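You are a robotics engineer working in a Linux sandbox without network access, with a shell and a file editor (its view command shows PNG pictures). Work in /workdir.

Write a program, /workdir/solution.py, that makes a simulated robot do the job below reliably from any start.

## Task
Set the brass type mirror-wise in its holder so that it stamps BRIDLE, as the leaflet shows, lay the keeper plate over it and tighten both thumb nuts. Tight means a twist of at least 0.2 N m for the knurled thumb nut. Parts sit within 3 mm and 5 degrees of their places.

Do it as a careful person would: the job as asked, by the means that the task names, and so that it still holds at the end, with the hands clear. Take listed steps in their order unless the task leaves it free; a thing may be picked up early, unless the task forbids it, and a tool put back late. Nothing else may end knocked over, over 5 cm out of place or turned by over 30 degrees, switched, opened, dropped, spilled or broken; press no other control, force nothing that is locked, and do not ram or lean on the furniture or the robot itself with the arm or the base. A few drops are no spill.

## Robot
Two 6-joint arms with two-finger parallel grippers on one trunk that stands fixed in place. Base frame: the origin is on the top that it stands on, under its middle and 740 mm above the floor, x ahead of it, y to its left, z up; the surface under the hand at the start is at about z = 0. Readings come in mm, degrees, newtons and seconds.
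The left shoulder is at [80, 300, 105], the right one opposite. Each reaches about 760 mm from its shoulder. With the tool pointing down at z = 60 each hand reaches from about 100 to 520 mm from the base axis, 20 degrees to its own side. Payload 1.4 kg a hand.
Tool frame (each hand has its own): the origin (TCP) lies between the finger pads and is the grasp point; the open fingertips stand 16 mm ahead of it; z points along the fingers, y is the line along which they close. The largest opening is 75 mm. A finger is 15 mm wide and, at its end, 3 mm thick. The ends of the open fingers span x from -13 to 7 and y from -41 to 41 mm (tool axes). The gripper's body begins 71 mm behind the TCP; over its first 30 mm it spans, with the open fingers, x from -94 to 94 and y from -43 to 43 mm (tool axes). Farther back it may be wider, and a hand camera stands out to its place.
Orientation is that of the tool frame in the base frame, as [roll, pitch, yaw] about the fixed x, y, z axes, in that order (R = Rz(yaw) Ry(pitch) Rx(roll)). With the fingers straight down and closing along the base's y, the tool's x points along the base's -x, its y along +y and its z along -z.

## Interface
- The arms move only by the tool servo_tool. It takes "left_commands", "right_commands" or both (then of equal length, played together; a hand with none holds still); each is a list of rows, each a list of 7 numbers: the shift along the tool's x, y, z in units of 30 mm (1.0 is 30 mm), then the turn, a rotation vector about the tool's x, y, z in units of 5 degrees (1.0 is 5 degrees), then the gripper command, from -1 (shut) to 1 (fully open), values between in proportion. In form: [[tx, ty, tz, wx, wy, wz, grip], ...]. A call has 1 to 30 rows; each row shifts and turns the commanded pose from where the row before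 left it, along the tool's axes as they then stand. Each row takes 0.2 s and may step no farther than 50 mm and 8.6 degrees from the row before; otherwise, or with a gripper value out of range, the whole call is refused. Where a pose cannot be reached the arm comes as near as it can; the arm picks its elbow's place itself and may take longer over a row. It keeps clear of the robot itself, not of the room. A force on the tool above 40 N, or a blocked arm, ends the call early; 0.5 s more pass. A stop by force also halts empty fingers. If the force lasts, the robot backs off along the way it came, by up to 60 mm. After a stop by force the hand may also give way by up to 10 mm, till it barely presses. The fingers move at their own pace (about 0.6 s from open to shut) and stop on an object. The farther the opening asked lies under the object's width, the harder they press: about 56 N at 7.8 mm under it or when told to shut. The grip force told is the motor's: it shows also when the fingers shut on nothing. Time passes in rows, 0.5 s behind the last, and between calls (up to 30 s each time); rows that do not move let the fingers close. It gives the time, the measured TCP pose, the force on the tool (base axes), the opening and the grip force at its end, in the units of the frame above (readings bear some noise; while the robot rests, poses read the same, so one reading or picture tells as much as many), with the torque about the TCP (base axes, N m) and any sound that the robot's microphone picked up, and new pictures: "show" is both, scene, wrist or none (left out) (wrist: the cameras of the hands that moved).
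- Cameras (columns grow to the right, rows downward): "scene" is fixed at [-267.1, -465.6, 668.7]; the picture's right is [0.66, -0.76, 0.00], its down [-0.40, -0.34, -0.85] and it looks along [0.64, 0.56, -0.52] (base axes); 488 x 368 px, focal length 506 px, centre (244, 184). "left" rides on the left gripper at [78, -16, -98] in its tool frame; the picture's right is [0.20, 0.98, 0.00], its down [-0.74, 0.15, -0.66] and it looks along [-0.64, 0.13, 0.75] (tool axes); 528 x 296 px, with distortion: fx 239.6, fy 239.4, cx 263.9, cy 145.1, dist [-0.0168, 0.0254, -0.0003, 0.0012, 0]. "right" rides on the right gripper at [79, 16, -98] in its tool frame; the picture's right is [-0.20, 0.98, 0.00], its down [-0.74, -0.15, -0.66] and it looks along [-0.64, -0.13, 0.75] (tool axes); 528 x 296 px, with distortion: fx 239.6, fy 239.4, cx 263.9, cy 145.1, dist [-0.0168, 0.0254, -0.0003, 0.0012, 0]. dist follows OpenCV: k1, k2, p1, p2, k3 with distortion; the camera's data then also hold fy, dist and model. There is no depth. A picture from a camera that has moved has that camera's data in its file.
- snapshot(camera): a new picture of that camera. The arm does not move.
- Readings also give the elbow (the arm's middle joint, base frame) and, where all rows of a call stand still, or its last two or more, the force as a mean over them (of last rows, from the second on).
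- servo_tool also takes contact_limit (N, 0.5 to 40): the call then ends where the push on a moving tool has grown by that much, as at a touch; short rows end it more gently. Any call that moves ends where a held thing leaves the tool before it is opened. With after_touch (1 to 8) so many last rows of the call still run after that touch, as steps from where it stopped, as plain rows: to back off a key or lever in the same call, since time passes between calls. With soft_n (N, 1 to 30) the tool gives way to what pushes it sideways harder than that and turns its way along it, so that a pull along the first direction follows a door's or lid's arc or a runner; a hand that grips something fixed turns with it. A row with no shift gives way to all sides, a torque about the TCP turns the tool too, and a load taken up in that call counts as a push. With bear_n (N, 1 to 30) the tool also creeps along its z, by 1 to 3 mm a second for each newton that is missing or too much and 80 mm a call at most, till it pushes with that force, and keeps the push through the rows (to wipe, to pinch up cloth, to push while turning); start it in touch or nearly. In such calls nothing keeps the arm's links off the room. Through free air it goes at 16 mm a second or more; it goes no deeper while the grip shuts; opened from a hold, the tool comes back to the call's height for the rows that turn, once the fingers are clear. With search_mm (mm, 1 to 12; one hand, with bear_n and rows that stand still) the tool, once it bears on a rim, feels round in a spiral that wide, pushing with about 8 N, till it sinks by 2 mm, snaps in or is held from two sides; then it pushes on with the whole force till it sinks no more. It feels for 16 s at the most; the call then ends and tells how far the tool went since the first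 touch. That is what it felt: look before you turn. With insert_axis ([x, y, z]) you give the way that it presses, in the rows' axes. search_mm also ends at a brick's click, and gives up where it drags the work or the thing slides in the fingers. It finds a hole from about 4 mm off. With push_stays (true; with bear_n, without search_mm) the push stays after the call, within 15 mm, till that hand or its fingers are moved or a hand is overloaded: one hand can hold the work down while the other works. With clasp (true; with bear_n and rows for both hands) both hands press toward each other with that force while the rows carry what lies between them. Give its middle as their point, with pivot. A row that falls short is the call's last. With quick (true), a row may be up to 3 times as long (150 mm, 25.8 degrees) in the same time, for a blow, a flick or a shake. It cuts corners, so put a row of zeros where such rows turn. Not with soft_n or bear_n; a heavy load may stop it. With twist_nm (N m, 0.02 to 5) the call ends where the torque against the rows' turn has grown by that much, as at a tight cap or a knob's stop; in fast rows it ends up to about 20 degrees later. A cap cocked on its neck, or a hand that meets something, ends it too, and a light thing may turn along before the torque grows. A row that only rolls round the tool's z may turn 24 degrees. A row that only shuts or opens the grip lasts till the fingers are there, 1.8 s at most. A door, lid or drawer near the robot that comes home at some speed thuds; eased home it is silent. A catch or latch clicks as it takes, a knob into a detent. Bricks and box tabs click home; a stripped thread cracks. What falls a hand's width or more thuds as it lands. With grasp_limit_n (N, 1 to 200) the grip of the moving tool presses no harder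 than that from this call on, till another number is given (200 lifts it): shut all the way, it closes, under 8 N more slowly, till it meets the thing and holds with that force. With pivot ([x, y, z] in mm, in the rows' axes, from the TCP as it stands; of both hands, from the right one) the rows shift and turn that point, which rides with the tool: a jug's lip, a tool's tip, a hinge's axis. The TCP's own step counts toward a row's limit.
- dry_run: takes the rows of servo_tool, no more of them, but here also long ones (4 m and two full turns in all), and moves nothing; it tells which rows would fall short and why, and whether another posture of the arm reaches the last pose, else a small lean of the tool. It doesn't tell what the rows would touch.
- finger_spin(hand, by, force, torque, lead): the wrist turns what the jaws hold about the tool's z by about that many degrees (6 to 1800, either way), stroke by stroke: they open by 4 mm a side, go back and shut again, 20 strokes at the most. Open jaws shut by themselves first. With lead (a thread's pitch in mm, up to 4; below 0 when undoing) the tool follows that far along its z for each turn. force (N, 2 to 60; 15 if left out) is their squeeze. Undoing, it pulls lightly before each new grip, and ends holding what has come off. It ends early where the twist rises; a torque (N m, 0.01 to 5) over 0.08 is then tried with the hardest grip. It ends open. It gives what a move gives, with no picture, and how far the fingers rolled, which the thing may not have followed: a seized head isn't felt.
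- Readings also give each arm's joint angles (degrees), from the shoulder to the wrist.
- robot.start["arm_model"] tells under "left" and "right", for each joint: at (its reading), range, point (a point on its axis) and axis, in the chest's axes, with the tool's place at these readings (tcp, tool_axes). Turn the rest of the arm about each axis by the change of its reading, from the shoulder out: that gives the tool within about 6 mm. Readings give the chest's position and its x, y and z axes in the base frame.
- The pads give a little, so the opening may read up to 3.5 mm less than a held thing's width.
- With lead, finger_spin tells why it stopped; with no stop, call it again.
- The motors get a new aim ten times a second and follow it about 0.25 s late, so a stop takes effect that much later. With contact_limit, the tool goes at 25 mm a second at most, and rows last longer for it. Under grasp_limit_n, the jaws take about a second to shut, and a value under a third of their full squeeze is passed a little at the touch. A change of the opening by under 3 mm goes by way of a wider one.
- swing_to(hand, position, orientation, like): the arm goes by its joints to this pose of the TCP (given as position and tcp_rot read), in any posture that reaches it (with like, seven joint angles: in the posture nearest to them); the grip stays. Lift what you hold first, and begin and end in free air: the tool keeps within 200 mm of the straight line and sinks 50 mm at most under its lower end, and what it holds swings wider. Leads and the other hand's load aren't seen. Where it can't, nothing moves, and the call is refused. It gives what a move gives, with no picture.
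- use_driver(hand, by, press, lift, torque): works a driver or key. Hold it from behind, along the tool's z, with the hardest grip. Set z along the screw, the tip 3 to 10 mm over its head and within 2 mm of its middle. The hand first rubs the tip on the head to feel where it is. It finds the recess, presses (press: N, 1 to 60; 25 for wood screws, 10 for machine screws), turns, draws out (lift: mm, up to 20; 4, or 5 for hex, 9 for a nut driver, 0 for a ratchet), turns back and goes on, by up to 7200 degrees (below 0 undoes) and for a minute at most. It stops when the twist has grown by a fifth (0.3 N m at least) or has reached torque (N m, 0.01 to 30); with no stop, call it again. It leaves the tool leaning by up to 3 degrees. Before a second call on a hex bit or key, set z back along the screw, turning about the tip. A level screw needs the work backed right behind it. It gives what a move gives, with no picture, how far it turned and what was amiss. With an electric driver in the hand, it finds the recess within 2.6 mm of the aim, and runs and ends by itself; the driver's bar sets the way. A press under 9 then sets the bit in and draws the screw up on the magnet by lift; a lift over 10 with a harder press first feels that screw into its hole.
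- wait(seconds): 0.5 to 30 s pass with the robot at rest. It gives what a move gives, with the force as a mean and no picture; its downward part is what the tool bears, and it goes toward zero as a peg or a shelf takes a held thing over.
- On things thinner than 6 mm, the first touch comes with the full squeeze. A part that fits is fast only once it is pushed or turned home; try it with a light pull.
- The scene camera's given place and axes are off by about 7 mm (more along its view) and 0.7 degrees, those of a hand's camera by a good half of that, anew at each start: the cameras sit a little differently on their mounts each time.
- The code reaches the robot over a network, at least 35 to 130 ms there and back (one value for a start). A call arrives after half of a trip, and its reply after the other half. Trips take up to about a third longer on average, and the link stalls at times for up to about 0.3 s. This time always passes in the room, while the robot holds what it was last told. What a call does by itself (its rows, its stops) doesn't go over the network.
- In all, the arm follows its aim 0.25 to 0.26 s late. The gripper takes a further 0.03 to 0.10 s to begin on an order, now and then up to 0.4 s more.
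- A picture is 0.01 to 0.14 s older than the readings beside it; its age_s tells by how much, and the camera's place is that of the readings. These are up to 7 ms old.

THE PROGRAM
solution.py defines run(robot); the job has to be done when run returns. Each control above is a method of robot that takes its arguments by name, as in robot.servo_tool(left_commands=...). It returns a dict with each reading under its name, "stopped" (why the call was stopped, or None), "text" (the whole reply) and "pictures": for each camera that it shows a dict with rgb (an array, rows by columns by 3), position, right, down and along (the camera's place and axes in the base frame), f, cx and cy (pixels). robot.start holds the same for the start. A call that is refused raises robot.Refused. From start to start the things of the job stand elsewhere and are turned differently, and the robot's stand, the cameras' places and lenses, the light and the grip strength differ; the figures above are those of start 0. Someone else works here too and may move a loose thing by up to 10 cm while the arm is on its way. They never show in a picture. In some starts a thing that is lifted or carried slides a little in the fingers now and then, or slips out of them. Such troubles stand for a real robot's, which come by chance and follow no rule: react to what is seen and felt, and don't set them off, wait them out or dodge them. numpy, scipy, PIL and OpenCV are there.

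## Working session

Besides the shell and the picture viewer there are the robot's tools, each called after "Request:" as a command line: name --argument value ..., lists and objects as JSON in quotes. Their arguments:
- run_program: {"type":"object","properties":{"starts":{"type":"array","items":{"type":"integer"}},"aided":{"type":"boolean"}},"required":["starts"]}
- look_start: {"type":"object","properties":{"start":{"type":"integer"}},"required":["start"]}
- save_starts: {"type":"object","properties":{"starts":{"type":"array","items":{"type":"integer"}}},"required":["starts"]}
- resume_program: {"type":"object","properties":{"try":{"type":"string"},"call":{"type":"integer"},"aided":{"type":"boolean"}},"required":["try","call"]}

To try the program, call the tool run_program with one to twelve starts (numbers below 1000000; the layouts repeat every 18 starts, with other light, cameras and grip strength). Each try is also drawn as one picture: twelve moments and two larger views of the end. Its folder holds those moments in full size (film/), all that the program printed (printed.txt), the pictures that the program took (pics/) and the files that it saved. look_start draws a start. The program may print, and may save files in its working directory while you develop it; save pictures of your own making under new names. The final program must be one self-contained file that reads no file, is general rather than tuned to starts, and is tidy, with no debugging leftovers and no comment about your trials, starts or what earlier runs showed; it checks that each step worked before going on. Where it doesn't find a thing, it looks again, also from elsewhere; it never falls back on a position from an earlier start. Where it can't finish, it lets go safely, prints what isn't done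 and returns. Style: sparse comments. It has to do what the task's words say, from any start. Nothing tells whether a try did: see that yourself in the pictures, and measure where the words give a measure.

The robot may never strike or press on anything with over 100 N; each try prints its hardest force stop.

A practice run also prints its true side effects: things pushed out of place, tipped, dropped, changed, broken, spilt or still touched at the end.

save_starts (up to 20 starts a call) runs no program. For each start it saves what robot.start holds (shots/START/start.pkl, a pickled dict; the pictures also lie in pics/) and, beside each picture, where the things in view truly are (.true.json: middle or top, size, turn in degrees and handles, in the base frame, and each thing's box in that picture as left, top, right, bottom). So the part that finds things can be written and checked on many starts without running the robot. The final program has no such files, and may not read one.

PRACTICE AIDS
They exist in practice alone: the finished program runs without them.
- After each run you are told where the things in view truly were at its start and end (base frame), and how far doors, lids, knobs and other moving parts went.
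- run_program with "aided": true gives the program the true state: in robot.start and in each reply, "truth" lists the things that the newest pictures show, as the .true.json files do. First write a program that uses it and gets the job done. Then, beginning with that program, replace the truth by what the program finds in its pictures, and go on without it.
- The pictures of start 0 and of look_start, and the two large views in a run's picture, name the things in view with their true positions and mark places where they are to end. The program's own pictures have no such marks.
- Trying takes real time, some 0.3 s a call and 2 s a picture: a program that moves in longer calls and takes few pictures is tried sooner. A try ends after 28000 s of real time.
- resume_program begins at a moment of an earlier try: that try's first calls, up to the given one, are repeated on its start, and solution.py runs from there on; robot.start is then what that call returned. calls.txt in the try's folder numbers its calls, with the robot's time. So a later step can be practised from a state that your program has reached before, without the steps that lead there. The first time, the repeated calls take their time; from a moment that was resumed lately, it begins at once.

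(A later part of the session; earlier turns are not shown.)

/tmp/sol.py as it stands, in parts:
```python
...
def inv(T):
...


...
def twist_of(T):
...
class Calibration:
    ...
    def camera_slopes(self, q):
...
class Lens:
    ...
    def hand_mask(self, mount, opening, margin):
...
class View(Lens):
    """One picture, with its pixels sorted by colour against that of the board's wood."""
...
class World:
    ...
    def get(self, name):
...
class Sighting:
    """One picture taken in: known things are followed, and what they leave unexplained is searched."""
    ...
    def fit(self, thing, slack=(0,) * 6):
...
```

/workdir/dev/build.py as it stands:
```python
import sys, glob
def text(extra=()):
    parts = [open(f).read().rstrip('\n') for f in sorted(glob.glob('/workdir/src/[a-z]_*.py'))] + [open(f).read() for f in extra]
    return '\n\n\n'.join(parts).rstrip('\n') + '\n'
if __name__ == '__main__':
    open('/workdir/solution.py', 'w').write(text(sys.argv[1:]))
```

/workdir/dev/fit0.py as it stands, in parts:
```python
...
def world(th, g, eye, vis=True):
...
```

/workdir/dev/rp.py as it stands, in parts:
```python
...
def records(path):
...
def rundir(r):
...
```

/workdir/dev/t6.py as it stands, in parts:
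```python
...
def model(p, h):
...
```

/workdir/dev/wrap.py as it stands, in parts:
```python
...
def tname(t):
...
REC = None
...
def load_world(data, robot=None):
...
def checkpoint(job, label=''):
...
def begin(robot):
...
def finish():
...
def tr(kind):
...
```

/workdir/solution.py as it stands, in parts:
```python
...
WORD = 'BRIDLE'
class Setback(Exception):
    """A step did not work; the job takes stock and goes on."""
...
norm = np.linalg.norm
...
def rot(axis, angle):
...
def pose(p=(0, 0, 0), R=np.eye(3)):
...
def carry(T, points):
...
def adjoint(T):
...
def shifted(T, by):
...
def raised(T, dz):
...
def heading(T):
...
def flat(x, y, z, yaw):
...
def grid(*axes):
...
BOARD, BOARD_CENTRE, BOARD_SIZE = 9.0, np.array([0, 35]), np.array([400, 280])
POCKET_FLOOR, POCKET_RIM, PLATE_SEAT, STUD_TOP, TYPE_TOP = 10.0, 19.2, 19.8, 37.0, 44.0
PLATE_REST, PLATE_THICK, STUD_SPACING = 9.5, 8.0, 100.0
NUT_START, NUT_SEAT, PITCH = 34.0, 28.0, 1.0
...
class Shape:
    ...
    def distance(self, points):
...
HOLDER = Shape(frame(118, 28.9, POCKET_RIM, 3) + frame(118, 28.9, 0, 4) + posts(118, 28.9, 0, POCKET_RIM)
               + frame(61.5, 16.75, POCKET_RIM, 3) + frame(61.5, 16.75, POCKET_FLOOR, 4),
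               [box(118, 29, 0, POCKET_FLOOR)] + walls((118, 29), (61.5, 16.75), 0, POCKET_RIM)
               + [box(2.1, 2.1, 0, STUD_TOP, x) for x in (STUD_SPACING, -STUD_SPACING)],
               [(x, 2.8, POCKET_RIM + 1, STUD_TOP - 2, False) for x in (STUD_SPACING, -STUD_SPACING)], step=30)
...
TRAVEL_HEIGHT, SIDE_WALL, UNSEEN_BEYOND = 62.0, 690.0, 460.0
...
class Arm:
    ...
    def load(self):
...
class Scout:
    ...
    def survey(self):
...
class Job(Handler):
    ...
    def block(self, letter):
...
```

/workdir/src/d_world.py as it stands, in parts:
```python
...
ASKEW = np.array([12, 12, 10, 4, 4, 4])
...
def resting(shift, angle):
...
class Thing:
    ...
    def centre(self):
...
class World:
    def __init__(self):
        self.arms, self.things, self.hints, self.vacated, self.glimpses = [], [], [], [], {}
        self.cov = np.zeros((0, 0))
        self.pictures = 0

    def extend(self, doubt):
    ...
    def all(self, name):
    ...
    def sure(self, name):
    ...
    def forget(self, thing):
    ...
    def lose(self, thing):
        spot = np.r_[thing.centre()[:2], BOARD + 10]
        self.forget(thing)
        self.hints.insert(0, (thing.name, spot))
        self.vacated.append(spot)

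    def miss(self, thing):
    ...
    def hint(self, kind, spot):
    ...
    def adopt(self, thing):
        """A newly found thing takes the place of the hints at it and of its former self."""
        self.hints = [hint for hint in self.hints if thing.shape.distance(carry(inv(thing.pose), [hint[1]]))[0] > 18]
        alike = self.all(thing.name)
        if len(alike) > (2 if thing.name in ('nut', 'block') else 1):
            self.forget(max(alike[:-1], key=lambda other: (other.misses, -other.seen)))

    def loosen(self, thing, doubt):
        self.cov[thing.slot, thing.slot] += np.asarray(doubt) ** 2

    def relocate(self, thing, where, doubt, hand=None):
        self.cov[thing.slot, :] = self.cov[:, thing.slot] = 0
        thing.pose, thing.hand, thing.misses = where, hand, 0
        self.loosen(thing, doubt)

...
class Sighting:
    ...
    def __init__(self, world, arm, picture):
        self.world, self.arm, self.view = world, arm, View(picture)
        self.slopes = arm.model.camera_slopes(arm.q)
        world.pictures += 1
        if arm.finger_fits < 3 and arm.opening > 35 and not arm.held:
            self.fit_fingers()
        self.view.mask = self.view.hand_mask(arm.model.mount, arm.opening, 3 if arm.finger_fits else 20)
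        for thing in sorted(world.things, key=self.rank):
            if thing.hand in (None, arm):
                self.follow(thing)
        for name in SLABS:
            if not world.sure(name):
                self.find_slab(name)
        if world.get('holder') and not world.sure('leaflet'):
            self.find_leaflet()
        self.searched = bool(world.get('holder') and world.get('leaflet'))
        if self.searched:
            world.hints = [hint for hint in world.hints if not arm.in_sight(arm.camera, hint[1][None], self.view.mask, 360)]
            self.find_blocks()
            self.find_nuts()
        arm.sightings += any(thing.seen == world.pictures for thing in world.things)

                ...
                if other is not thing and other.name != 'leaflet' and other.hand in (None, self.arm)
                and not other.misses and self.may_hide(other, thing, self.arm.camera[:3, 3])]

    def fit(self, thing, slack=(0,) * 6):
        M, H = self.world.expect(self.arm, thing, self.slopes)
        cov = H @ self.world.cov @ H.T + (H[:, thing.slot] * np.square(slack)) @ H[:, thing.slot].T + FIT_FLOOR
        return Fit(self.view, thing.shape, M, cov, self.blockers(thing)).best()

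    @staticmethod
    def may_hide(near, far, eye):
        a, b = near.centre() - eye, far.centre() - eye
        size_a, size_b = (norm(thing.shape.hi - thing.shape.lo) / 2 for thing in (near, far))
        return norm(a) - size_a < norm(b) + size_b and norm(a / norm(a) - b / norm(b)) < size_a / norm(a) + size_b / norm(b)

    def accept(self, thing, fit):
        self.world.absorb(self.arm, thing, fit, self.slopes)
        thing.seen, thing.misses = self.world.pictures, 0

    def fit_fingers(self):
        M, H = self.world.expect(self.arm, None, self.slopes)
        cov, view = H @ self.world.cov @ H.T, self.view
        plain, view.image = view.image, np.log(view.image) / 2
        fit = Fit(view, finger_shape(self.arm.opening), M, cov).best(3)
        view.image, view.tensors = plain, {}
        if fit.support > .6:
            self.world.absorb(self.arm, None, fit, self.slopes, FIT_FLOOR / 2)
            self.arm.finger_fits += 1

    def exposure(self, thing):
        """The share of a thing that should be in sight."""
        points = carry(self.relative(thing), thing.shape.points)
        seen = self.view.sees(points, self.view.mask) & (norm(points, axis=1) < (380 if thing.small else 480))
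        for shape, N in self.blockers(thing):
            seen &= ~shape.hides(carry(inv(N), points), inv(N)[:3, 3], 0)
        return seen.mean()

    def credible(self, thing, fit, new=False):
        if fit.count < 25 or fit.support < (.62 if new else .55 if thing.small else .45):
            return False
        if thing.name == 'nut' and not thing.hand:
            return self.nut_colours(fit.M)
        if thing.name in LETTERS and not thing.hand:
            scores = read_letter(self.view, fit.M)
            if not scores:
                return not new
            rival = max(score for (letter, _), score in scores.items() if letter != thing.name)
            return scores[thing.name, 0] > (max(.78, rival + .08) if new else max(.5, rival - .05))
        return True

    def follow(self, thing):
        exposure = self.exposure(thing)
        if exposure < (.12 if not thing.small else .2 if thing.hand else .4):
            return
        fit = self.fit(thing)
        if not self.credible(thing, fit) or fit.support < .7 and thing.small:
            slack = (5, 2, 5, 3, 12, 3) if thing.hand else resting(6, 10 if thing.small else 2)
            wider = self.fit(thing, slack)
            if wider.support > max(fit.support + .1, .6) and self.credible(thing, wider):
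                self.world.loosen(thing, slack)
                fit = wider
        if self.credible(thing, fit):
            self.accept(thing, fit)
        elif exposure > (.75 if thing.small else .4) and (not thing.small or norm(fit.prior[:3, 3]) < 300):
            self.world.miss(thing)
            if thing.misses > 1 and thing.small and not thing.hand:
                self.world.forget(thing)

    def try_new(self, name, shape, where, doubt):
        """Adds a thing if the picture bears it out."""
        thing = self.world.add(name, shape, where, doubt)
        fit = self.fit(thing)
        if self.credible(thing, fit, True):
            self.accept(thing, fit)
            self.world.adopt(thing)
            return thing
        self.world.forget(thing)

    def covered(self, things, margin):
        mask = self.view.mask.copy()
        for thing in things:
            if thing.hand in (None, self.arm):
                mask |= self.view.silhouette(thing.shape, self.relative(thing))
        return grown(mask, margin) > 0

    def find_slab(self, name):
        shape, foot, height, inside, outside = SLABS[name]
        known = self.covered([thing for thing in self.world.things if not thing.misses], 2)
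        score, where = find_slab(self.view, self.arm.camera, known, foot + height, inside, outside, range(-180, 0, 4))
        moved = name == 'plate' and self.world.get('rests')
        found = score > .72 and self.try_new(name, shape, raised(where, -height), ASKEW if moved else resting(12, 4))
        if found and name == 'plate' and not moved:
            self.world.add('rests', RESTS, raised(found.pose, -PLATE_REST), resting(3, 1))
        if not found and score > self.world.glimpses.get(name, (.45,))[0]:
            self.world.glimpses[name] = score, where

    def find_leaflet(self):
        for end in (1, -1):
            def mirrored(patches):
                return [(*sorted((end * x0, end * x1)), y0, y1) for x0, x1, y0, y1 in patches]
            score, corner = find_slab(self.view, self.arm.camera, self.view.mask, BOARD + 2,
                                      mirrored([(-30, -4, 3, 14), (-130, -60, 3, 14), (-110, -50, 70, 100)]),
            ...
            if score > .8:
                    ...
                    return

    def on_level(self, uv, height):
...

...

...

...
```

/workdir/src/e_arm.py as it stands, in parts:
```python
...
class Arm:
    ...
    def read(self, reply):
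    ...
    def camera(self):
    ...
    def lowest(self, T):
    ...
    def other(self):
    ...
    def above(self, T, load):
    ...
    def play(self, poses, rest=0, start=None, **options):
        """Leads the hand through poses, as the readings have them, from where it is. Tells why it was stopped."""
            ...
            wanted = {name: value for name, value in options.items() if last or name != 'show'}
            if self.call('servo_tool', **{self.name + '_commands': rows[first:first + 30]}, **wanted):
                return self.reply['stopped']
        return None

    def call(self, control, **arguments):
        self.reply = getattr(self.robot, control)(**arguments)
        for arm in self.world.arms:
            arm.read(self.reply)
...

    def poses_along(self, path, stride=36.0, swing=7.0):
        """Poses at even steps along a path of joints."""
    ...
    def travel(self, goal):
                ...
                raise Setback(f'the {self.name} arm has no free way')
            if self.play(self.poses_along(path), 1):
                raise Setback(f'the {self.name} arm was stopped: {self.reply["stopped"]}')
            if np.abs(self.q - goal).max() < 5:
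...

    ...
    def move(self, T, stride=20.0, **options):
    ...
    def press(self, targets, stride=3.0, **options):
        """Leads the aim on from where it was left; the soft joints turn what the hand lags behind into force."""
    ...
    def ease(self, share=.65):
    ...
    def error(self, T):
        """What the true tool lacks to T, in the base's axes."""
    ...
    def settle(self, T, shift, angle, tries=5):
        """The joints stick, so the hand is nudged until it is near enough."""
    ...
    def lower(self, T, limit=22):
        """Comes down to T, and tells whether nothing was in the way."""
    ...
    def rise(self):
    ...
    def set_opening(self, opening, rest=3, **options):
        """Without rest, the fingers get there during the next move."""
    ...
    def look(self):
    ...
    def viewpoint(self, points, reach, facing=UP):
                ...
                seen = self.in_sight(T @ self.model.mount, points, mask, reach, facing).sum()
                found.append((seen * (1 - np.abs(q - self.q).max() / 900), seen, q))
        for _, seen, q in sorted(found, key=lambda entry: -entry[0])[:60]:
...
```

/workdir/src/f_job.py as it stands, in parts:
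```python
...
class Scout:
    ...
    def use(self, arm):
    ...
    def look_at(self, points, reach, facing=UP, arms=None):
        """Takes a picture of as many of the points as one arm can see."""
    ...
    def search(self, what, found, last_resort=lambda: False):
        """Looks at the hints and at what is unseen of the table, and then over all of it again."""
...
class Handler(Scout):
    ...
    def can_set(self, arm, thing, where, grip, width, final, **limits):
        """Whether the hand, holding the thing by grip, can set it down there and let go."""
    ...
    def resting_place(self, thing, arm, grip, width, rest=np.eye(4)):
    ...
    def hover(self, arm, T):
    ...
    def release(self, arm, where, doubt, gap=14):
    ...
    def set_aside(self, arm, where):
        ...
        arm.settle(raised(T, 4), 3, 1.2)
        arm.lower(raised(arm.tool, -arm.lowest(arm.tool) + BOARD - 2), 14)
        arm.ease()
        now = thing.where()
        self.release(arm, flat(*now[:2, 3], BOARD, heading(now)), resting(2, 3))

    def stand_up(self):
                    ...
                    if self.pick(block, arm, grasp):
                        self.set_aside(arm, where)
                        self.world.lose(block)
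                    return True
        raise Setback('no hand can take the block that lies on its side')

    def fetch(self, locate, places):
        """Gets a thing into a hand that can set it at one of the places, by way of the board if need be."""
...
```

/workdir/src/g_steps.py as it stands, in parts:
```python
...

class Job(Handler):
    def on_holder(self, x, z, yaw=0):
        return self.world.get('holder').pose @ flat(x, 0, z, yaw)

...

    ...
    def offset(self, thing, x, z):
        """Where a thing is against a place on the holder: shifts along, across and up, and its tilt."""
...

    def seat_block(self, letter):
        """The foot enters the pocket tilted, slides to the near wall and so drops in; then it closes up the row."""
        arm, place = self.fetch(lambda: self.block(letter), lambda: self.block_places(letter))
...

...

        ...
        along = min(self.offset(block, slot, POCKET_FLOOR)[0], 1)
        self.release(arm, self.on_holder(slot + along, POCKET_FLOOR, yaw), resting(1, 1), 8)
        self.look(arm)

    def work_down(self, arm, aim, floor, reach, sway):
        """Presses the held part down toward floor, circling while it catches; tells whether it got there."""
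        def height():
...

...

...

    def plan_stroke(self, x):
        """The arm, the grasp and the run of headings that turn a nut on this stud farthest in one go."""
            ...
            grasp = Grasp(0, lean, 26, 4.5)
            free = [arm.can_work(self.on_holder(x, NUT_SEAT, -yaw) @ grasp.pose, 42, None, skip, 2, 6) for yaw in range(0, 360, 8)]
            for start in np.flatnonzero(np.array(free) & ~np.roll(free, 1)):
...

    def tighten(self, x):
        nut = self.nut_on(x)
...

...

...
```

```bash
cd /workdir; sed -n 1,66p runs/015_start12/printed.txt | cut -c1-220 | tail -42
```

```text
    [27] press -> plate [ 0.99  0.76 33.03] rot [ 0.68 -0.07  0.12] F [ 0.5 -0.8  1.2] M [0.22 0.03 0.02] 
    [28] press -> plate [ 0.8   0.8  28.97] rot [0.57 0.13 0.11] F [1.1 0.3 3.9] M [-0.08  0.1  -0.03] 
    [29] press -> plate [ 0.6   0.99 28.77] rot [0.57 0.13 0.21] F [-0.2 -1.1  6.5] M [-0.02  0.1   0.01] 
    [30] press -> plate [ 0.61  1.55 29.37] rot [ 0.76  0.13 -0.08] F [-1.1  1.3 -1. ] M [-0.1   0.03 -0.02] 
    [32] move [ 0.    0.   20.62  0.    0.    0.  ] -> [ 0.05  0.22  3.1  -0.2  -0.3   0.02] F [-0.1  0.  -2.1] 
    [33] move [-1.35  0.93  0.1  -0.42  0.46  0.2 ] -> [-1.04  1.22 -0.67 -0.22  0.36  0.2 ] F [ 0.2 -0.5 -1.8] 
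    [34] move [-1.04  1.22 -0.67 -0.22  0.36  0.2 ] -> [ 0.47  1.19 -1.3   0.18  0.07 -0.  ] F [ 2.6 -0.7 -1.8] 
    [35] move [ 0.47  1.19 -1.3   0.18  0.07 -0.  ] -> [ 0.31 -0.6  -0.91  0.19 -0.03 -0.2 ] F [ 0.4 -0.9 -1.4] 
  [36] pic 8 l 1.2s holder! | leaflet@486,137,-90 | plate! | rests@237,191,-90 hints b432,-168 n305,366 b159,-102 b301,91
      true plate [([365.0, 134.0, 62.0], -91.0, 4)] [([365.0, 135.0, 28.0], -90.0, 0)] plate [-0.18 -0.69 49.64] rot [-0.24 -0.12  0.21]
    [37] move [ 0.63 -0.52 -4.64  0.12 -0.24 -0.21] -> [ 0.13  0.06 -2.63  0.11 -0.03 -0.21] F [-0.2 -0.1 -1.6] 
    [38] move [ 0.13  0.06 -2.63  0.11 -0.03 -0.21] -> [ 0.23  0.65 -0.24  0.11  0.05  0.28] F [-1.1  1.2 -1.7] 
    [39] press -> plate [-0.8   0.58 32.06] rot [-0.04 -0.11  0.11] F [ 1.1 -1.5 -0.5] M [0.01 0.02 0.03] 
    [40] press -> plate [-0.11  0.2  28.45] rot [ 0.07 -0.21  0.12] F [ 0.5 -1.   8.3] M [-0.05  0.16  0.  ] 
    [41] press -> plate [ 0.29 -0.78 24.27] rot [ 0.01 -0.71  0.53] F [-2.2  1.2 -0.5] M [-0.16  0.02  0.08] 
    [42] press -> plate [ 0.27 -0.26 21.17] rot [-0.09 -0.71  0.63] F [-1.8  0.1  0.8] M [-0.24  0.11  0.06] 
    [45] move [ 0.    0.   32.42  0.    0.    0.  ] -> [ 0.23 -0.43  4.91 -0.09 -0.18  0.01] F [-0.6  0.2 -0.1] 
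  [46] pic 9 l 0.5s holder 2.7,3.9,-0.9,-1 | plate 2.7,6.0,0.3,-1 | rests@237,190,-90 hints b432,-168 n305,366 b159,-102 b299,94
      true plate [([366.0, 134.0, 33.0], -90.0, 0)] [([365.0, 135.0, 28.0], -90.0, 0)] 
== checkpoint 46 plate
  [48] pic 10 l 0.5s holder 2.6,4.3,-0.8,-1 | plate 2.5,5.7,-0.1,-0 | P 3.5,6.6,-0.1,-1 | R 4.3,5.9,-0.1,0 | T 3.8,5.3,-0.1,-1 | nut 3.2,5.5,-0.2,0 hints b432,-168 b159,-102 b299,94
      true nut [([300.0, 357.0, 15.0], 135.0, 0), ([147.0, -25.0, 15.0], 66.0, 0)] [([365.0, 135.0, 28.0], -90.0, 0)] 
[48] choose_grasp 
[48] pick nut left at [303.19 362.52] grasp [0. 0. 0.] cost 0
  [50] pic 11 l 0.4s holder 2.5,4.6,-0.8,-0 | leaflet@485,139,-90 | plate 2.3,5.5,-0.4,-0 | P 3.6,6.7,-0.1,-1 | R 4.6,6.0,-0.1,-0 | T 4.0,5.5,-0.1,-1 | nut 3.2,5.7,-0.2,0 hints b432,-168 b159,-102 b299,94
      true nut [([300.0, 357.0, 15.0], 135.0, 0), ([147.0, -25.0, 15.0], 66.0, 0)] [([365.0, 135.0, 28.0], -90.0, 0)] 
    [51] move [ 2.79  2.38 -1.53  1.02  0.09 -1.11] -> [ 1.12  0.07  1.31  0.05 -0.37  0.09] F [-0.2  0.1  0.6] 
    [52] move [  1.12   0.07 -45.74   0.05  -0.37   0.09] -> [-1.39  0.06 -2.   -0.09  0.22  0.14] F [-0.8 -0.5  0.5] {'contact_limit': 22}
    [53] move [-1.39  0.06 -7.   -0.09  0.22  0.14] -> [ 0.09 -0.53  0.28 -0.09  0.11  0.04] F [-0.3  0.1  0.9] 
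    [55] move [ 0.    0.   55.58  0.    0.    0.  ] -> [-0.84  0.7   3.54  0.08 -0.48 -0.07] F [-0.9  0.2 -0.9] 
  [57] pic 12 l 0.3s holder 2.4,4.4,-0.8,-0 | plate 2.3,5.5,-0.5,-0 | rests@237,190,-90 | nut* 2.9,3.8,-1.6,0 hints b432,-168 b159,-102 b299,94
      true nut [([365.0, 237.0, 72.0], 46.0, 1), ([147.0, -25.0, 15.0], 66.0, 0)] [([365.0, 135.0, 28.0], -90.0, 0)] nut [-101.45   -0.28   55.79] rot [0.29 0.48 0.25]
    [58] move [  0.38  -1.29 -11.79  -0.48   0.3   -0.25] -> [ 0.08  0.37 -3.02 -0.07  0.08  0.25] F [ 1.4 -0.2  0. ] 
    [59] move [ 0.08  0.37 -3.02 -0.07  0.08  0.25] -> [ 0.23 -1.25  1.08 -0.08  0.09 -0.05] F [-1.1 -0.5 -0.2] 
  [60] pic 13 l 0.2s holder 2.3,4.4,-0.8,-0 | plate 2.3,5.5,-0.7,-0 | rests@237,191,-90 | nut* 2.6,3.5,-2.5,0 hints b432,-168 b159,-102 b299,94
      true nut [([365.0, 236.0, 60.0], 45.0, 0), ([147.0, -25.0, 15.0], 66.0, 0)] [([365.0, 135.0, 28.0], -90.0, 0)] nut [-100.18   -0.44   42.86] rot [ 0.02  0.35 -0.15]
    [61] move [ 0.45 -0.06 -3.87 -0.35  0.02  0.15] -> [-0.18 -0.17 -0.12 -0.05 -0.38  0.06] F [-0.1 -0.6  0.3] 
    [62] press -> nut [-100.22    0.22   31.58] rot [ 0.13 -0.04 -0.04] F [ 2.9 -1.2  5. ] M [-0.05  0.58 -0.04] 
    [65] move [ 0.  0. 22.  0.  0.  0.] -> [-0.32  0.74  2.92 -0.11 -0.19  0.11] F [ 0.2  0.2 -0.7] 
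  [66] pic 14 l 0.2s holder 2.3,4.0,-0.7,-0 | plate 2.3,5.3,-0.5,-0 | rests@237,190,-90 | nut 3.0,4.9,-0.4,0 hints b432,-168 b159,-102 b299,94
      true nut [([365.0, 235.0, 49.0], 46.0, 0), ([147.0, -25.0, 15.0], 67.0, 0)] [([365.0, 135.0, 28.0], -90.0, 0)] 
== checkpoint 66 nut
```

```bash
cd /workdir/dev; python3 rp.py 015_start12 2 1.6 6 7 8 9
```

```text
6 holder 3.3,4.9,-0.9,-1 | leaflet@486,137,-90 | plate* 3.0,6.5,-0.1,0 | rests@237,190,-90 hints b432,-168 n305,366 b301,88 b159,-102
7 holder 3.6,4.7,-0.8,-1 | leaflet@486,137,-90 | plate* 2.4,5.3,0.3,-0 | rests@237,190,-90 hints b432,-168 n305,366 b159,-102 b300,90
8 holder! | leaflet@486,137,-90 | plate! | rests@237,191,-90 hints b432,-168 n305,366 b159,-102 b301,91
9 holder 2.7,3.9,-0.9,-1 | plate 2.7,6.0,0.3,-1 | rests@237,190,-90 hints b432,-168 n305,366 b159,-102 b299,94
```

View /tmp/m.png

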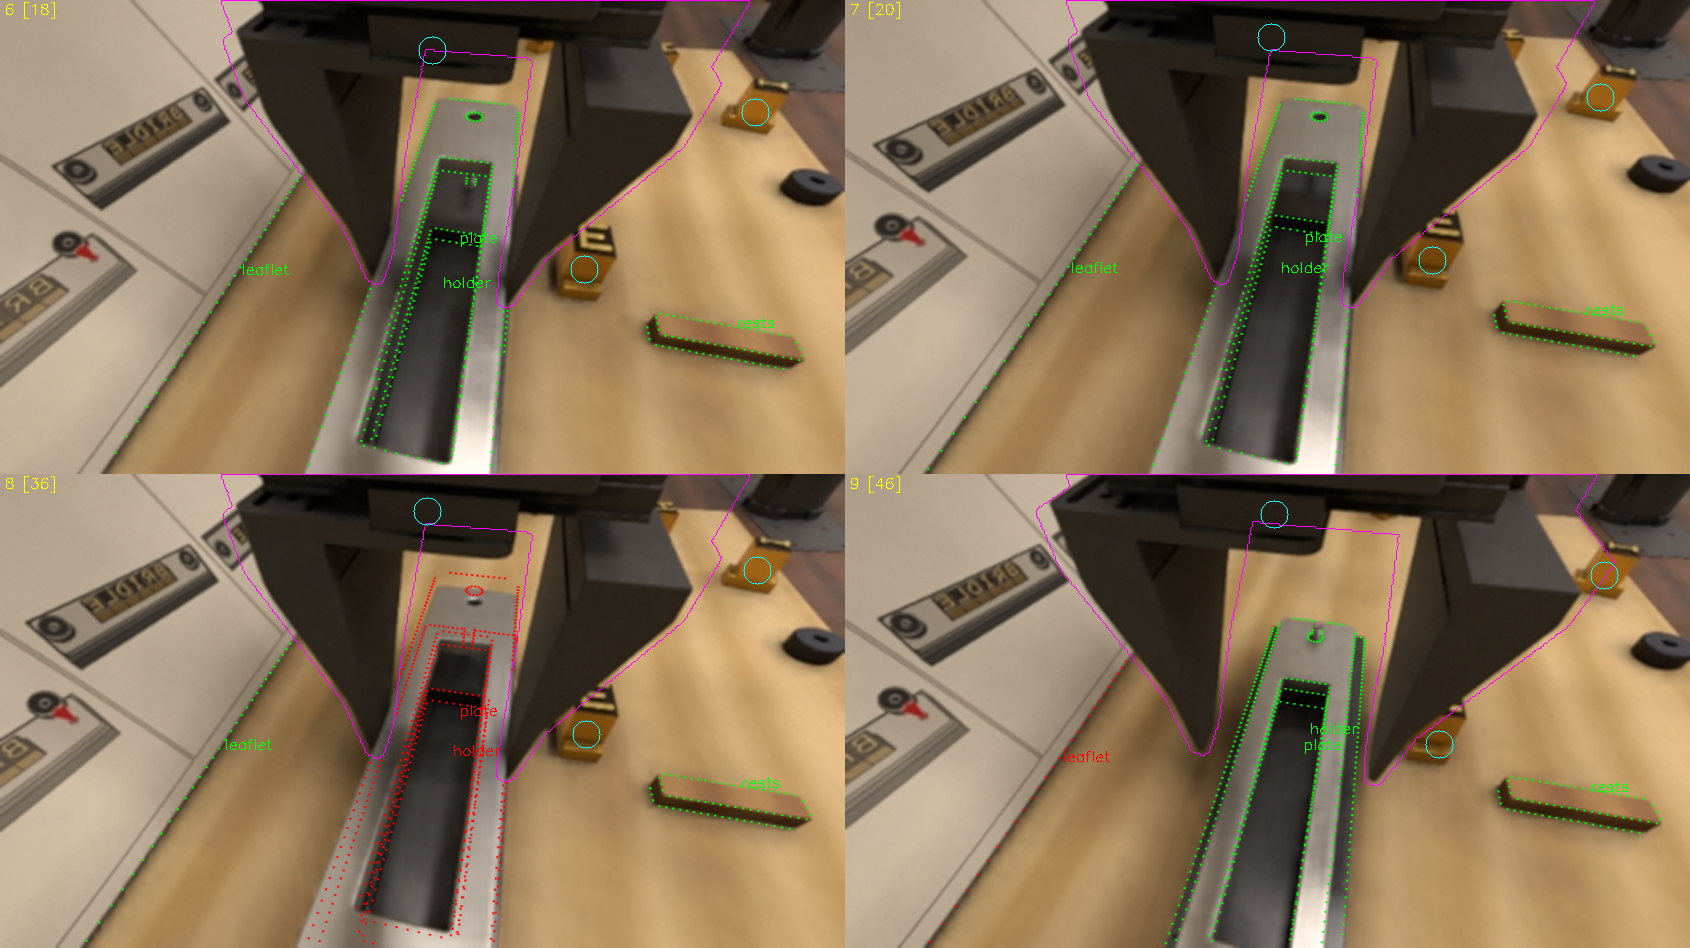

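```bash
cd /workdir/dev; cat > t16.py <<'E'
from rp import *
R = records(rundir('015_start12') + '/sight.pkl')
n, data, name, pic, truth = R[7]
for slack in [(5,2,5,3,12,3),(2,.3,2,.3,4,.3),(3,.5,3,.5,6,.5),(5,.5,5,.5,12,.5)]:
    w = sol.load_world(data); arm = w.arms[0]
    S = Sighting.__new__(Sighting); S.world, S.arm, S.view = w, arm, View(pic); S.slopes = arm.model.camera_slopes(arm.q); S.view.mask = S.view.hand_mask(arm.model.mount, arm.opening, 3)
    th = w.get('plate'); t=time.time(); f = S.fit(th, slack); print(slack, f.support, twist_of(inv(f.prior) @ f.M), time.time()-t)
E
python3 t16.py
```

```text
(5, 2, 5, 3, 12, 3) 0.5898829060272883 [-0.22  0.05 -0.05 -0.19  4.13 -0.08] 0.13448739051818848
(2, 0.3, 2, 0.3, 4, 0.3) 0.5896167765771144 [-0.17  0.02 -0.16 -0.13  4.08 -0.12] 0.0983438491821289
(3, 0.5, 3, 0.5, 6, 0.5) 0.5915885186924024 [-0.19  0.06 -0.11 -0.05  4.11 -0.09] 0.10833239555358887
(5, 0.5, 5, 0.5, 12, 0.5) 0.5923212357235271 [-0.18  0.05 -0.09 -0.05  4.11 -0.1 ] 0.10191512107849121
```

```bash
cd /workdir; cp -r src /tmp/src_before_ctx3; python3 - <<'E'
def sub(path, a, b, n=1):
    s = open(path).read(); assert s.count(a) >= 1, (path, a); open(path, 'w').write(s.replace(a, b) if n == 0 else s.replace(a, b, n))
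W='src/d_world.py'
sub(W, "self.hints.insert(0, (thing.name, spot))", "self.hints.insert(0, (thing.title, spot))")
sub(W, """        self.hints = [hint for hint in self.hints if thing.shape.distance(carry(inv(thing.pose), [hint[1]]))[0] > 18]
        alike = self.all(thing.name)
        if len(alike) > (2 if thing.name in ('nut', 'block') else 1):
            self.forget(max(alike[:-1], key=lambda other: (other.misses, -other.seen)))

    def loosen(self, thing, doubt):
        self.cov[thing.slot, thing.slot] += np.asarray(doubt) ** 2
""", """        self.hints = [(kind, spot) for kind, spot in self.hints
                      if kind != thing.title and thing.shape.distance(carry(inv(thing.pose), [spot]))[0] > 18]
        alike = self.all(thing.name)
        if len(alike) > (2 if thing.name in ('nut', 'block') else 1):
            former = max(alike[:-1], key=lambda other: (other.misses, -other.seen))
            for rider in self.riders(former):
                self.relocate(rider, thing.pose @ inv(former.pose) @ rider.pose, resting(2, 1))
            self.forget(former)

    def riders(self, thing):
        return [other for other in self.things if thing.name == 'holder' and other.name != 'holder' and not other.hand
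                and (np.abs(carry(inv(thing.pose), other.centre())[:2]) < thing.shape.hi[:2]).all()]

    def loosen(self, thing, doubt):
        slopes = np.zeros((len(self.cov), 6))
        for each in [thing] + self.riders(thing):
            slopes[each.slot] = adjoint(pose(thing.pose[:3, 3] - each.pose[:3, 3]))
        self.cov += slopes * np.square(doubt) @ slopes.T
""")
sub(W, """        thing.pose, thing.hand, thing.misses = where, hand, 0
        self.loosen(thing, doubt)""", """        self.cov[thing.slot, thing.slot] = np.square(doubt)
        thing.pose, thing.hand, thing.misses = where, hand, 0""")
sub(W, "        self.pictures = 0\n", "        self.pictures, self.last_eye = 0, np.zeros(3)\n")
sub(W, "        world.pictures += 1\n", "        world.pictures, world.last_eye = world.pictures + 1, arm.camera[:3, 3]\n")
sub(W, """        if exposure < (.12 if not thing.small else .2 if thing.hand else .4):""", """        if exposure < (.12 if not thing.small else .2 if thing.hand else .35):""")
sub(W, """            slack = (5, 2, 5, 3, 12, 3) if thing.hand else resting(6, 10 if thing.small else 2)
            wider = self.fit(thing, slack)
            if wider.support > max(fit.support + .1, .6) and self.credible(thing, wider):""",
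"""            slack = (5, 1, 5, 1.5, 12, 1.5) if thing.hand else resting(6, 10 if thing.small else 2)
            wider = self.fit(thing, slack)
            if wider.support > max(fit.support + .1, .5 if thing.hand else .6) and self.credible(thing, wider):""")
sub(W, """        elif exposure > (.75 if thing.small else .4) and (not thing.small or norm(fit.prior[:3, 3]) < 300):
            self.world.miss(thing)
            if thing.misses > 1 and thing.small and not thing.hand:""", """        elif not thing.hand and exposure > (.75 if thing.small else .4) and (not thing.small or norm(fit.prior[:3, 3]) < 300):
            self.world.miss(thing)
            if thing.misses > 1 and thing.small:""")
A='src/e_arm.py'
sub(A, """            if self.call('servo_tool', **{self.name + '_commands': rows[first:first + 30]}, **wanted):
                return self.reply['stopped']""", """            if self.call(**{self.name + '_commands': rows[first:first + 30]}, **wanted):
                self.aim = self.reading
                return self.reply['stopped']""")
sub(A, """    def call(self, control, **arguments):
        self.reply = getattr(self.robot, control)(**arguments)
""", """    def call(self, **arguments):
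        try:
            self.reply = self.robot.servo_tool(**arguments)
        except self.robot.Refused as refusal:
            raise Setback(f'a move was refused: {refusal}')
""")
sub(A, """            if self.play(self.poses_along(path), 1):
                raise Setback(f'the {self.name} arm was stopped: {self.reply["stopped"]}')""",
"""            stopped = self.play(self.poses_along(path), 1)
            if stopped and 'left the tool' not in stopped:
                raise Setback(f'the {self.name} arm was stopped on its way')""")
sub(A, """                found.append((seen * (1 - np.abs(q - self.q).max() / 900), seen, q))""",
"""                novelty = min(1, .5 + norm(carry(T, self.model.mount[:3, 3]) - self.world.last_eye) / 220)
                found.append((seen * novelty * (1 - np.abs(q - self.q).max() / 900), seen, q))""")
J='src/f_job.py'
sub(J, """        arm.lower(raised(arm.tool, -arm.lowest(arm.tool) + BOARD - 2), 14)
        arm.ease()
        now = thing.where()
        self.release(arm, flat(*now[:2, 3], BOARD, heading(now)), resting(2, 3))
""", """        arm.lower(raised(arm.tool, carry(where, thing.shape.points)[:, 2].min() - arm.lowest(arm.tool) - 2), 14)
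        arm.ease()
        now = thing.where()
        self.release(arm, flat(*now[:2, 3], where[2, 3], heading(now)), resting(2, 3))
        if where[2, 2] < .999:
            self.world.lose(thing)

    def put_down(self, arm):
        thing, grip = arm.held, inv(arm.held.pose)
        rests = [self.world.get('rests').pose @ flat(0, 0, PLATE_REST, yaw) for yaw in (0, 180)] * (thing.name == 'plate')
        where = next((where for where in rests if self.can_set(arm, thing, where, grip, arm.width, False, room=-2)), None)
        where = self.resting_place(thing, arm, grip, arm.width) if where is None else where
        if where is None:
            raise Setback(f'there is no room to set {thing.title} down')
        self.set_aside(arm, where)
""")
sub(J, """                        self.set_aside(arm, where)
                        self.world.lose(block)
""", """                        self.set_aside(arm, where)
                        if block in self.world.things:
                            self.world.lose(block)
""")
E
python3 - <<'E'
s=open('/workdir/src/g_steps.py').read()
head=s[:s.index('    def work_down')]
head=head.replace('''class Job(Handler):
''','''STUDS, TIGHT, STROKE_OPENING = (STUD_SPACING, -STUD_SPACING), 0.4, 42


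class Job(Handler):
''')
head=head.replace('''    def seat_block(self, letter):
''','''    def at_place(self, thing, x, z, limits):
        return thing in self.world.things and not thing.hand and (np.abs(self.offset(thing, x, z)) < limits).all()

    def confirm(self, thing, x, z, limits):
        """Makes sure by a picture that a thing is at its place; in doubt, looks again from elsewhere."""
        for looks_left in (2, 1, 0):
            if thing.seen == self.world.pictures and self.at_place(thing, x, z, limits):
                return
            if looks_left and thing in self.world.things:
                self.world.loosen(thing, ASKEW / 5)
                self.look_at(carry(thing.pose, thing.shape.points), 250 if thing.small else 350)
        raise Setback(f'{thing.title} is not at its place')

    def seat_block(self, letter):
''')
head=head.replace('''resting(1, 1), 8)
        self.look(arm)
''','''resting(1, 1), 8)
        self.world.loosen(self.world.get('holder'), resting(.4, .1))
        self.look(arm)
        self.confirm(block, slot, POCKET_FLOOR, (6, 3, 3, 5))
''')
tail='''    def work_down(self, arm, aim, seat, slack, sway):
        """Presses the held part down to its seat, circling ever wider while it catches; tells whether it got there."""
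        def height():
            return self.offset(arm.held, 0, 0)[2]

        arm.aim, reach = arm.reading, 3
        while reach < 8:
            before = height()
            arm.press([aim(0, 0, max(before - 11, seat - 6), 0)])
            if height() < seat + slack:
                return True
            if height() > before - 3:
                depth, phases = height() - 5, np.arange(0, 360, 45) + 100 * reach
                arm.press([aim(*rot('z', phase)[:2, 0] * reach, depth, sway * reach * np.sin(np.radians(2 * phase + 70 * reach)))
                           for phase in phases] + [aim(0, 0, depth, 0)], 7)
                reach += 1
        return height() < seat + slack

    def lay_plate(self):
        arm, place = self.fetch(self.find_plate, lambda: [self.on_holder(0, PLATE_SEAT, yaw) for yaw in (0, 180)])
        plate, yaw = arm.held, heading(place) - heading(self.on_holder(0, 0))

        def aim(along, across, z, spin):
            return self.on_holder(along + .3, z) @ flat(0, across, 0, yaw + spin) @ inv(plate.pose)

        self.hover(arm, aim(0, 0, PLATE_SEAT, 0))
        for _ in range(3):
            arm.settle(aim(0, 0, TYPE_TOP + 5, 0), 1.2, .6)
            self.look(arm)
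            arm.settle(aim(0, 0, TYPE_TOP + 1, 0), .7, .35)
            down = self.work_down(arm, aim, PLATE_SEAT, 2.7, .5)
            self.world.loosen(self.world.get('holder'), resting(.5, .2))
            if down:
                arm.ease()
                self.release(arm, self.on_holder(0, PLATE_SEAT, yaw), np.array([1, 1, 1, 1, .5, .6]))
                self.look(arm)
                return self.confirm(plate, 0, PLATE_SEAT, (4, 4, 3, 3))
            arm.ease(1)
            arm.move(raised(arm.tool, TYPE_TOP + 16 - self.offset(plate, 0, 0)[2]), 6)
            self.world.loosen(plate, (1, 0, 1, 0, 4, 0))
            self.look(arm)
        raise Setback('the plate did not go down over the type')

    def nut_on(self, x):
        return next((nut for nut in self.world.all('nut') if self.at_place(nut, x, NUT_SEAT + 3, (5, 5, 8, 12))), None)

    def loose_nut(self, x):
        def loose():
            return [nut for nut in self.world.sure('nut') if nut is not self.nut_on(-x)]

        self.search('a nut', loose)
        return min(loose(), key=lambda nut: (not nut.hand, norm(self.offset(nut, x, 0)[:2])))

    def set_nut(self, x):
        arm, place = self.fetch(lambda: self.loose_nut(x), lambda: [self.on_holder(x, NUT_START, yaw) for yaw in range(0, 360, 15)])
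        nut, yaw = arm.held, heading(place) - heading(self.on_holder(0, 0))

        def aim(along, across, z, spin):
            return self.on_holder(x + along, z) @ flat(0, across, 0, yaw + spin) @ inv(nut.pose)

        self.hover(arm, aim(0, 0, NUT_START, 0))
        for _ in range(3):
            arm.settle(aim(0, 0, STUD_TOP + 7, 0), 2, 1.5)
            self.look(arm)
            arm.settle(aim(0, 0, STUD_TOP + 2, 0), .9, 1)
            if self.work_down(arm, aim, NUT_START - 1, 1.8, 0) and norm(self.offset(nut, x, 0)[:2]) < 3:
                arm.ease()
                self.release(arm, self.on_holder(x, NUT_START), resting(1, .1), 16)
                self.look(arm)
                return self.confirm(nut, x, NUT_START, (3, 3, 3, 6))
            arm.ease(1)
            arm.move(raised(arm.tool, 10), 6)
        raise Setback('the nut did not go onto its stud')

'''
plan=s[s.index('    def plan_stroke'):s.index('    def tighten')].replace('grasp.pose, 42, None','grasp.pose, STROKE_OPENING, None')
tail2='''    @staticmethod
    def stroke(arm, aim, first, last):
        """Turns the gripped nut, slowly where the twist rises. Gives the heading reached and whether the nut is tight."""
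        def reached():
            return first - (heading(aim(first)) - heading(arm.tool) + 30) % 360 + 30

        idle, yaw, alarm = arm.moment[2], first, .2
        while yaw > last + 4:
            stopped = arm.press([aim(each) for each in np.linspace(yaw, last, 2 + int(yaw - last) // 8)[1:]], 12, twist_nm=alarm)
            yaw, alarm = reached() if stopped else last, alarm + .05
            for step in range(14):
                twist = arm.moment[2] - idle
                if norm(arm.error(aim(yaw))[:2]) > 7 or abs(arm.opening - 26) > 3:
                    raise Setback('the fingers slid off the nut')
                if twist > TIGHT:
                    return yaw, True
                if yaw < last - 1 or not stopped or step > 3 and twist < .12:
                    break
                yaw -= 3
                arm.press([aim(yaw)], 12, rest=1)
        return yaw, False

    def tighten(self, x):
        nut = self.nut_on(x)
        arm, grasp, yaws = self.plan_stroke(x)
        first, last = yaws[[0, -1]]

        def aim(yaw):
            return flat(*nut.pose[:3, 3], heading(self.on_holder(0, 0)) + yaw) @ grasp.pose

        self.use(arm).rise()
        arm.set_opening(STROKE_OPENING, 0)
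        self.hover(arm, aim(first))
        arm.settle(arm.above(aim(first), None), 2.5, 2)
        if not arm.lower(raised(aim(first), 4)):
            raise Setback('something was in the way of the nut')
        for _ in range(2 + 2800 // (first - last)):
            self.look(arm)
            if nut is not self.nut_on(x):
                raise Setback('the nut left its stud')
            arm.settle(aim(first), 1.5, 2)
            arm.aim = arm.reading
            arm.set_opening(0, 4)
            if abs(arm.opening - 26) > 2.5:
                raise Setback('the nut was not caught on its stud')
            yaw, tight = self.stroke(arm, aim, first, last)
            nut.pose = raised(nut.pose, -min(PITCH * (first - yaw) / 360, self.offset(nut, x, NUT_SEAT)[2]))
            arm.set_opening(STROKE_OPENING)
            self.world.loosen(self.world.get('holder'), resting(.3, .1))
            if tight:
                arm.rise()
                self.world.loosen(nut, (0, 0, 3, 0, 0, 0))
                self.look(arm)
                return self.confirm(nut, x, NUT_SEAT, (3, 3, 3, 6))
            if arm.press([aim(each) for each in np.linspace(yaw, first, 2 + int(first - yaw) // 8)[1:]], 12):
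                raise Setback('the hand met something beside the nut')
        raise Setback('the nut does not get tight')

    def fasten(self, x):
        if not self.nut_on(x):
            self.set_nut(x)
        self.tighten(x)

    def clear_hands(self):
        for arm in self.arms:
            if not arm.held and arm.grip < -.99 and arm.opening > 5:
                arm.set_opening(STROKE_OPENING)
            arm.rise()
            if arm.held:
                self.put_down(arm)

    def insist(self, step, *arguments):
        """After a setback the hands are emptied and the holder is looked over, and the step begins anew."""
        for attempt in range(8):
            try:
                if attempt:
                    self.clear_hands()
                    if self.world.get('holder'):
                        self.look_at(carry(self.on_holder(0, 0), HOLDER.points), 330)
                return step(*arguments)
            except Setback as setback:
                last = setback
                print(f'Setback: {setback}.')
        raise last

    def steps(self):
        yield 'finding the parts', self.survey
        for letter in WORD:
            yield f'setting the {letter}', self.seat_block, letter
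        yield 'laying the keeper plate', self.lay_plate
        for x, name in zip(STUDS, ('right', 'left')):
            yield f'tightening the {name} nut', self.fasten, x

    def withdraw(self):
        for action in (self.clear_hands, *(arm.park for arm in self.arms)):
            try:
                action()
            except Setback as setback:
                print(f'While withdrawing: {setback}.')


def run(robot):
    job = Job(robot)
    steps = list(job.steps())
    try:
        while steps:
            job.insist(*steps[0][1:])
            steps.pop(0)
    except Setback as setback:
        print(f'Gave up, as {setback}. Not done: {", ".join(step[0] for step in steps)}.')
    else:
        print(f'The type is set to stamp {WORD}, the keeper plate is on and both nuts are tight.')
    job.withdraw()
'''
open('/workdir/src/g_steps.py','w').write(head+tail+plan+tail2)
E
cd /workdir; python3 dev/build.py; python3 -m pyflakes solution.py 2>&1 | head; wc solution.py
```

```text
python3.13: No module named pyflakes
 1852 10521 87657 solution.py
```

```bash
cd /workdir; cat > dev/x7.py <<'E'
LIMIT = 3900
import json
def layout_of(robot):
    best = None
    for s in range(18):
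        mine = [t for t in robot.start.get('truth') or [] if tname(t)]
        ref = [t for c in ('scene', 'left', 'right') for t in json.load(open(f'/workdir/shots/{s}/pics/000_{c}.true.json'))['things'] if tname(t)]
        d = sum(min([norm(np.array(t['centre']) - u['centre']) for u in ref if u['name'] == t['name']] + [50]) for t in mine)
        if best is None or d < best[0]: best = d, s
    return best[1]
_insist = Job.insist
def _linsist(self, step, *a):
    print(f'==== [{REC.n}] {step.__name__} {a} t={time.time() - REC.t0:.0f}')
    r = _insist(self, step, *a); checkpoint(self, f'{step.__name__} {a}')
    print('     true', [(tname(t), t['centre'], t['yaw'], t['tilt']) for t in REC.fresh if tname(t) and tname(t) != 'leaflet' and self.world.get('holder') and norm(np.array(t['centre'][:2]) - self.world.get('holder').pose[:2, 3]) < 125])
    return r
Job.insist = _linsist
_stroke = Job.stroke
def _lstroke(arm, aim, first, last):
    r = _stroke(arm, aim, first, last); print(f'   stroke {first}..{last} ->', r, 'M', arm.moment[2], 'open', arm.opening, 'err', arm.error(aim(r[0]))); return r
Job.stroke = staticmethod(_lstroke)
_call = Arm.call
def _lcall(self, **kw):
    try: return _call(self, **kw)
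    finally:
        for l in self.reply['text'].split('\n'):
            if 'sound' in l or 'hear' in l: print(f'   [{REC.n}]', l)
Arm.call = _lcall
def drop(job, locate, places, along, across, rng):
    arm, place = job.fetch(locate, places); thing = arm.held
    where = shifted(place, (job.on_holder(along, 0) @ flat(0, across, 0, 0))[:3, 3] * (1, 1, 0) - place[:3, 3] * (1, 1, 0)) @ flat(0, 0, 0, rng.uniform(-12, 12) * (2 if thing.small else 1))
    way = rot('z', rng.uniform(90, 270))[:, 0]; speed = rng.uniform(3, 25)
    job.hover(arm, shifted(where, way * speed * 2.5) @ inv(thing.pose))
    step = arm.reading[:3, :3].T @ (-way * speed) / 30
    grip = (arm.width + 8) / 37.5 - 1
    arm.held = None; thing.pose, thing.hand = where, None; job.world.lose(thing); spot = job.world.hints[0][1]
    arm.grip = grip
    arm.call(**{arm.name + '_commands': [[*map(float, step), 0, 0, 0, -1. if i < 2 else float(grip)] for i in range(5)]}); arm.aim = arm.reading
    print(f'#### [{REC.n}] dropped {thing.name} at {spot} speed {speed:.0f}')
    for i in range(3):
        job.look_at(spot + (grid((-22, 22), (-22, 22), (-5, 30)) if thing.small else grid((-50, 0, 50), (-110, 0, 110), (25,))), 260 if thing.small else 350)
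        print('      true', thing.name, tr(thing.name), tr('holder'))
        t = min(tr(thing.name), key=lambda t: norm(np.array(t[0]) - spot), default=None)
        if t: spot = np.r_[t[0][:2], BOARD + 10]
def drops(robot, s):
    global TRAVEL_HEIGHT
    rng = np.random.default_rng(s); job = Job(robot); job.survey()
    if s == 11:
        job.insist(job.lay_plate)
        for along in (80, -60):
            job.insist(drop, job, lambda: min([n for n in (job.search('nut', lambda: [n for n in job.world.sure('nut') if abs(job.offset(n, 0, 0)[1]) > 70]), job.world.sure('nut'))[1]], key=lambda n: -abs(job.offset(n, 0, 0)[1])),
                 lambda: [job.on_holder(along, NUT_START, yaw) for yaw in range(0, 360, 15)], along, rng.uniform(-20, 20), rng)
        return
    for letter in 'BR': job.insist(job.seat_block, letter)
    for letter, along in zip('IDLE', (-95, -30, 95, 35)):
        job.insist(drop, job, lambda: job.block(letter), lambda: [job.on_holder(along, 60)], along + rng.uniform(-8, 8), rng.uniform(-28, 28), rng)
_run = run
def run(robot):
    robot = begin(robot); s = layout_of(robot); print('layout', s, os.getcwd())
    try:
        if s in (3, 12, 16, 11): drops(robot, s)
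        else: _run(robot)
    except Exception: traceback.print_exc(file=sys.stdout)
    finish()
E
python3 dev/build.py dev/wrap.py dev/x7.py; python3 -c "
import importlib.util,sys
spec=importlib.util.spec_from_file_location('s','solution.py'); m=importlib.util.module_from_spec(spec); spec.loader.exec_module(m); print('ok')"
```

```text
ok
```

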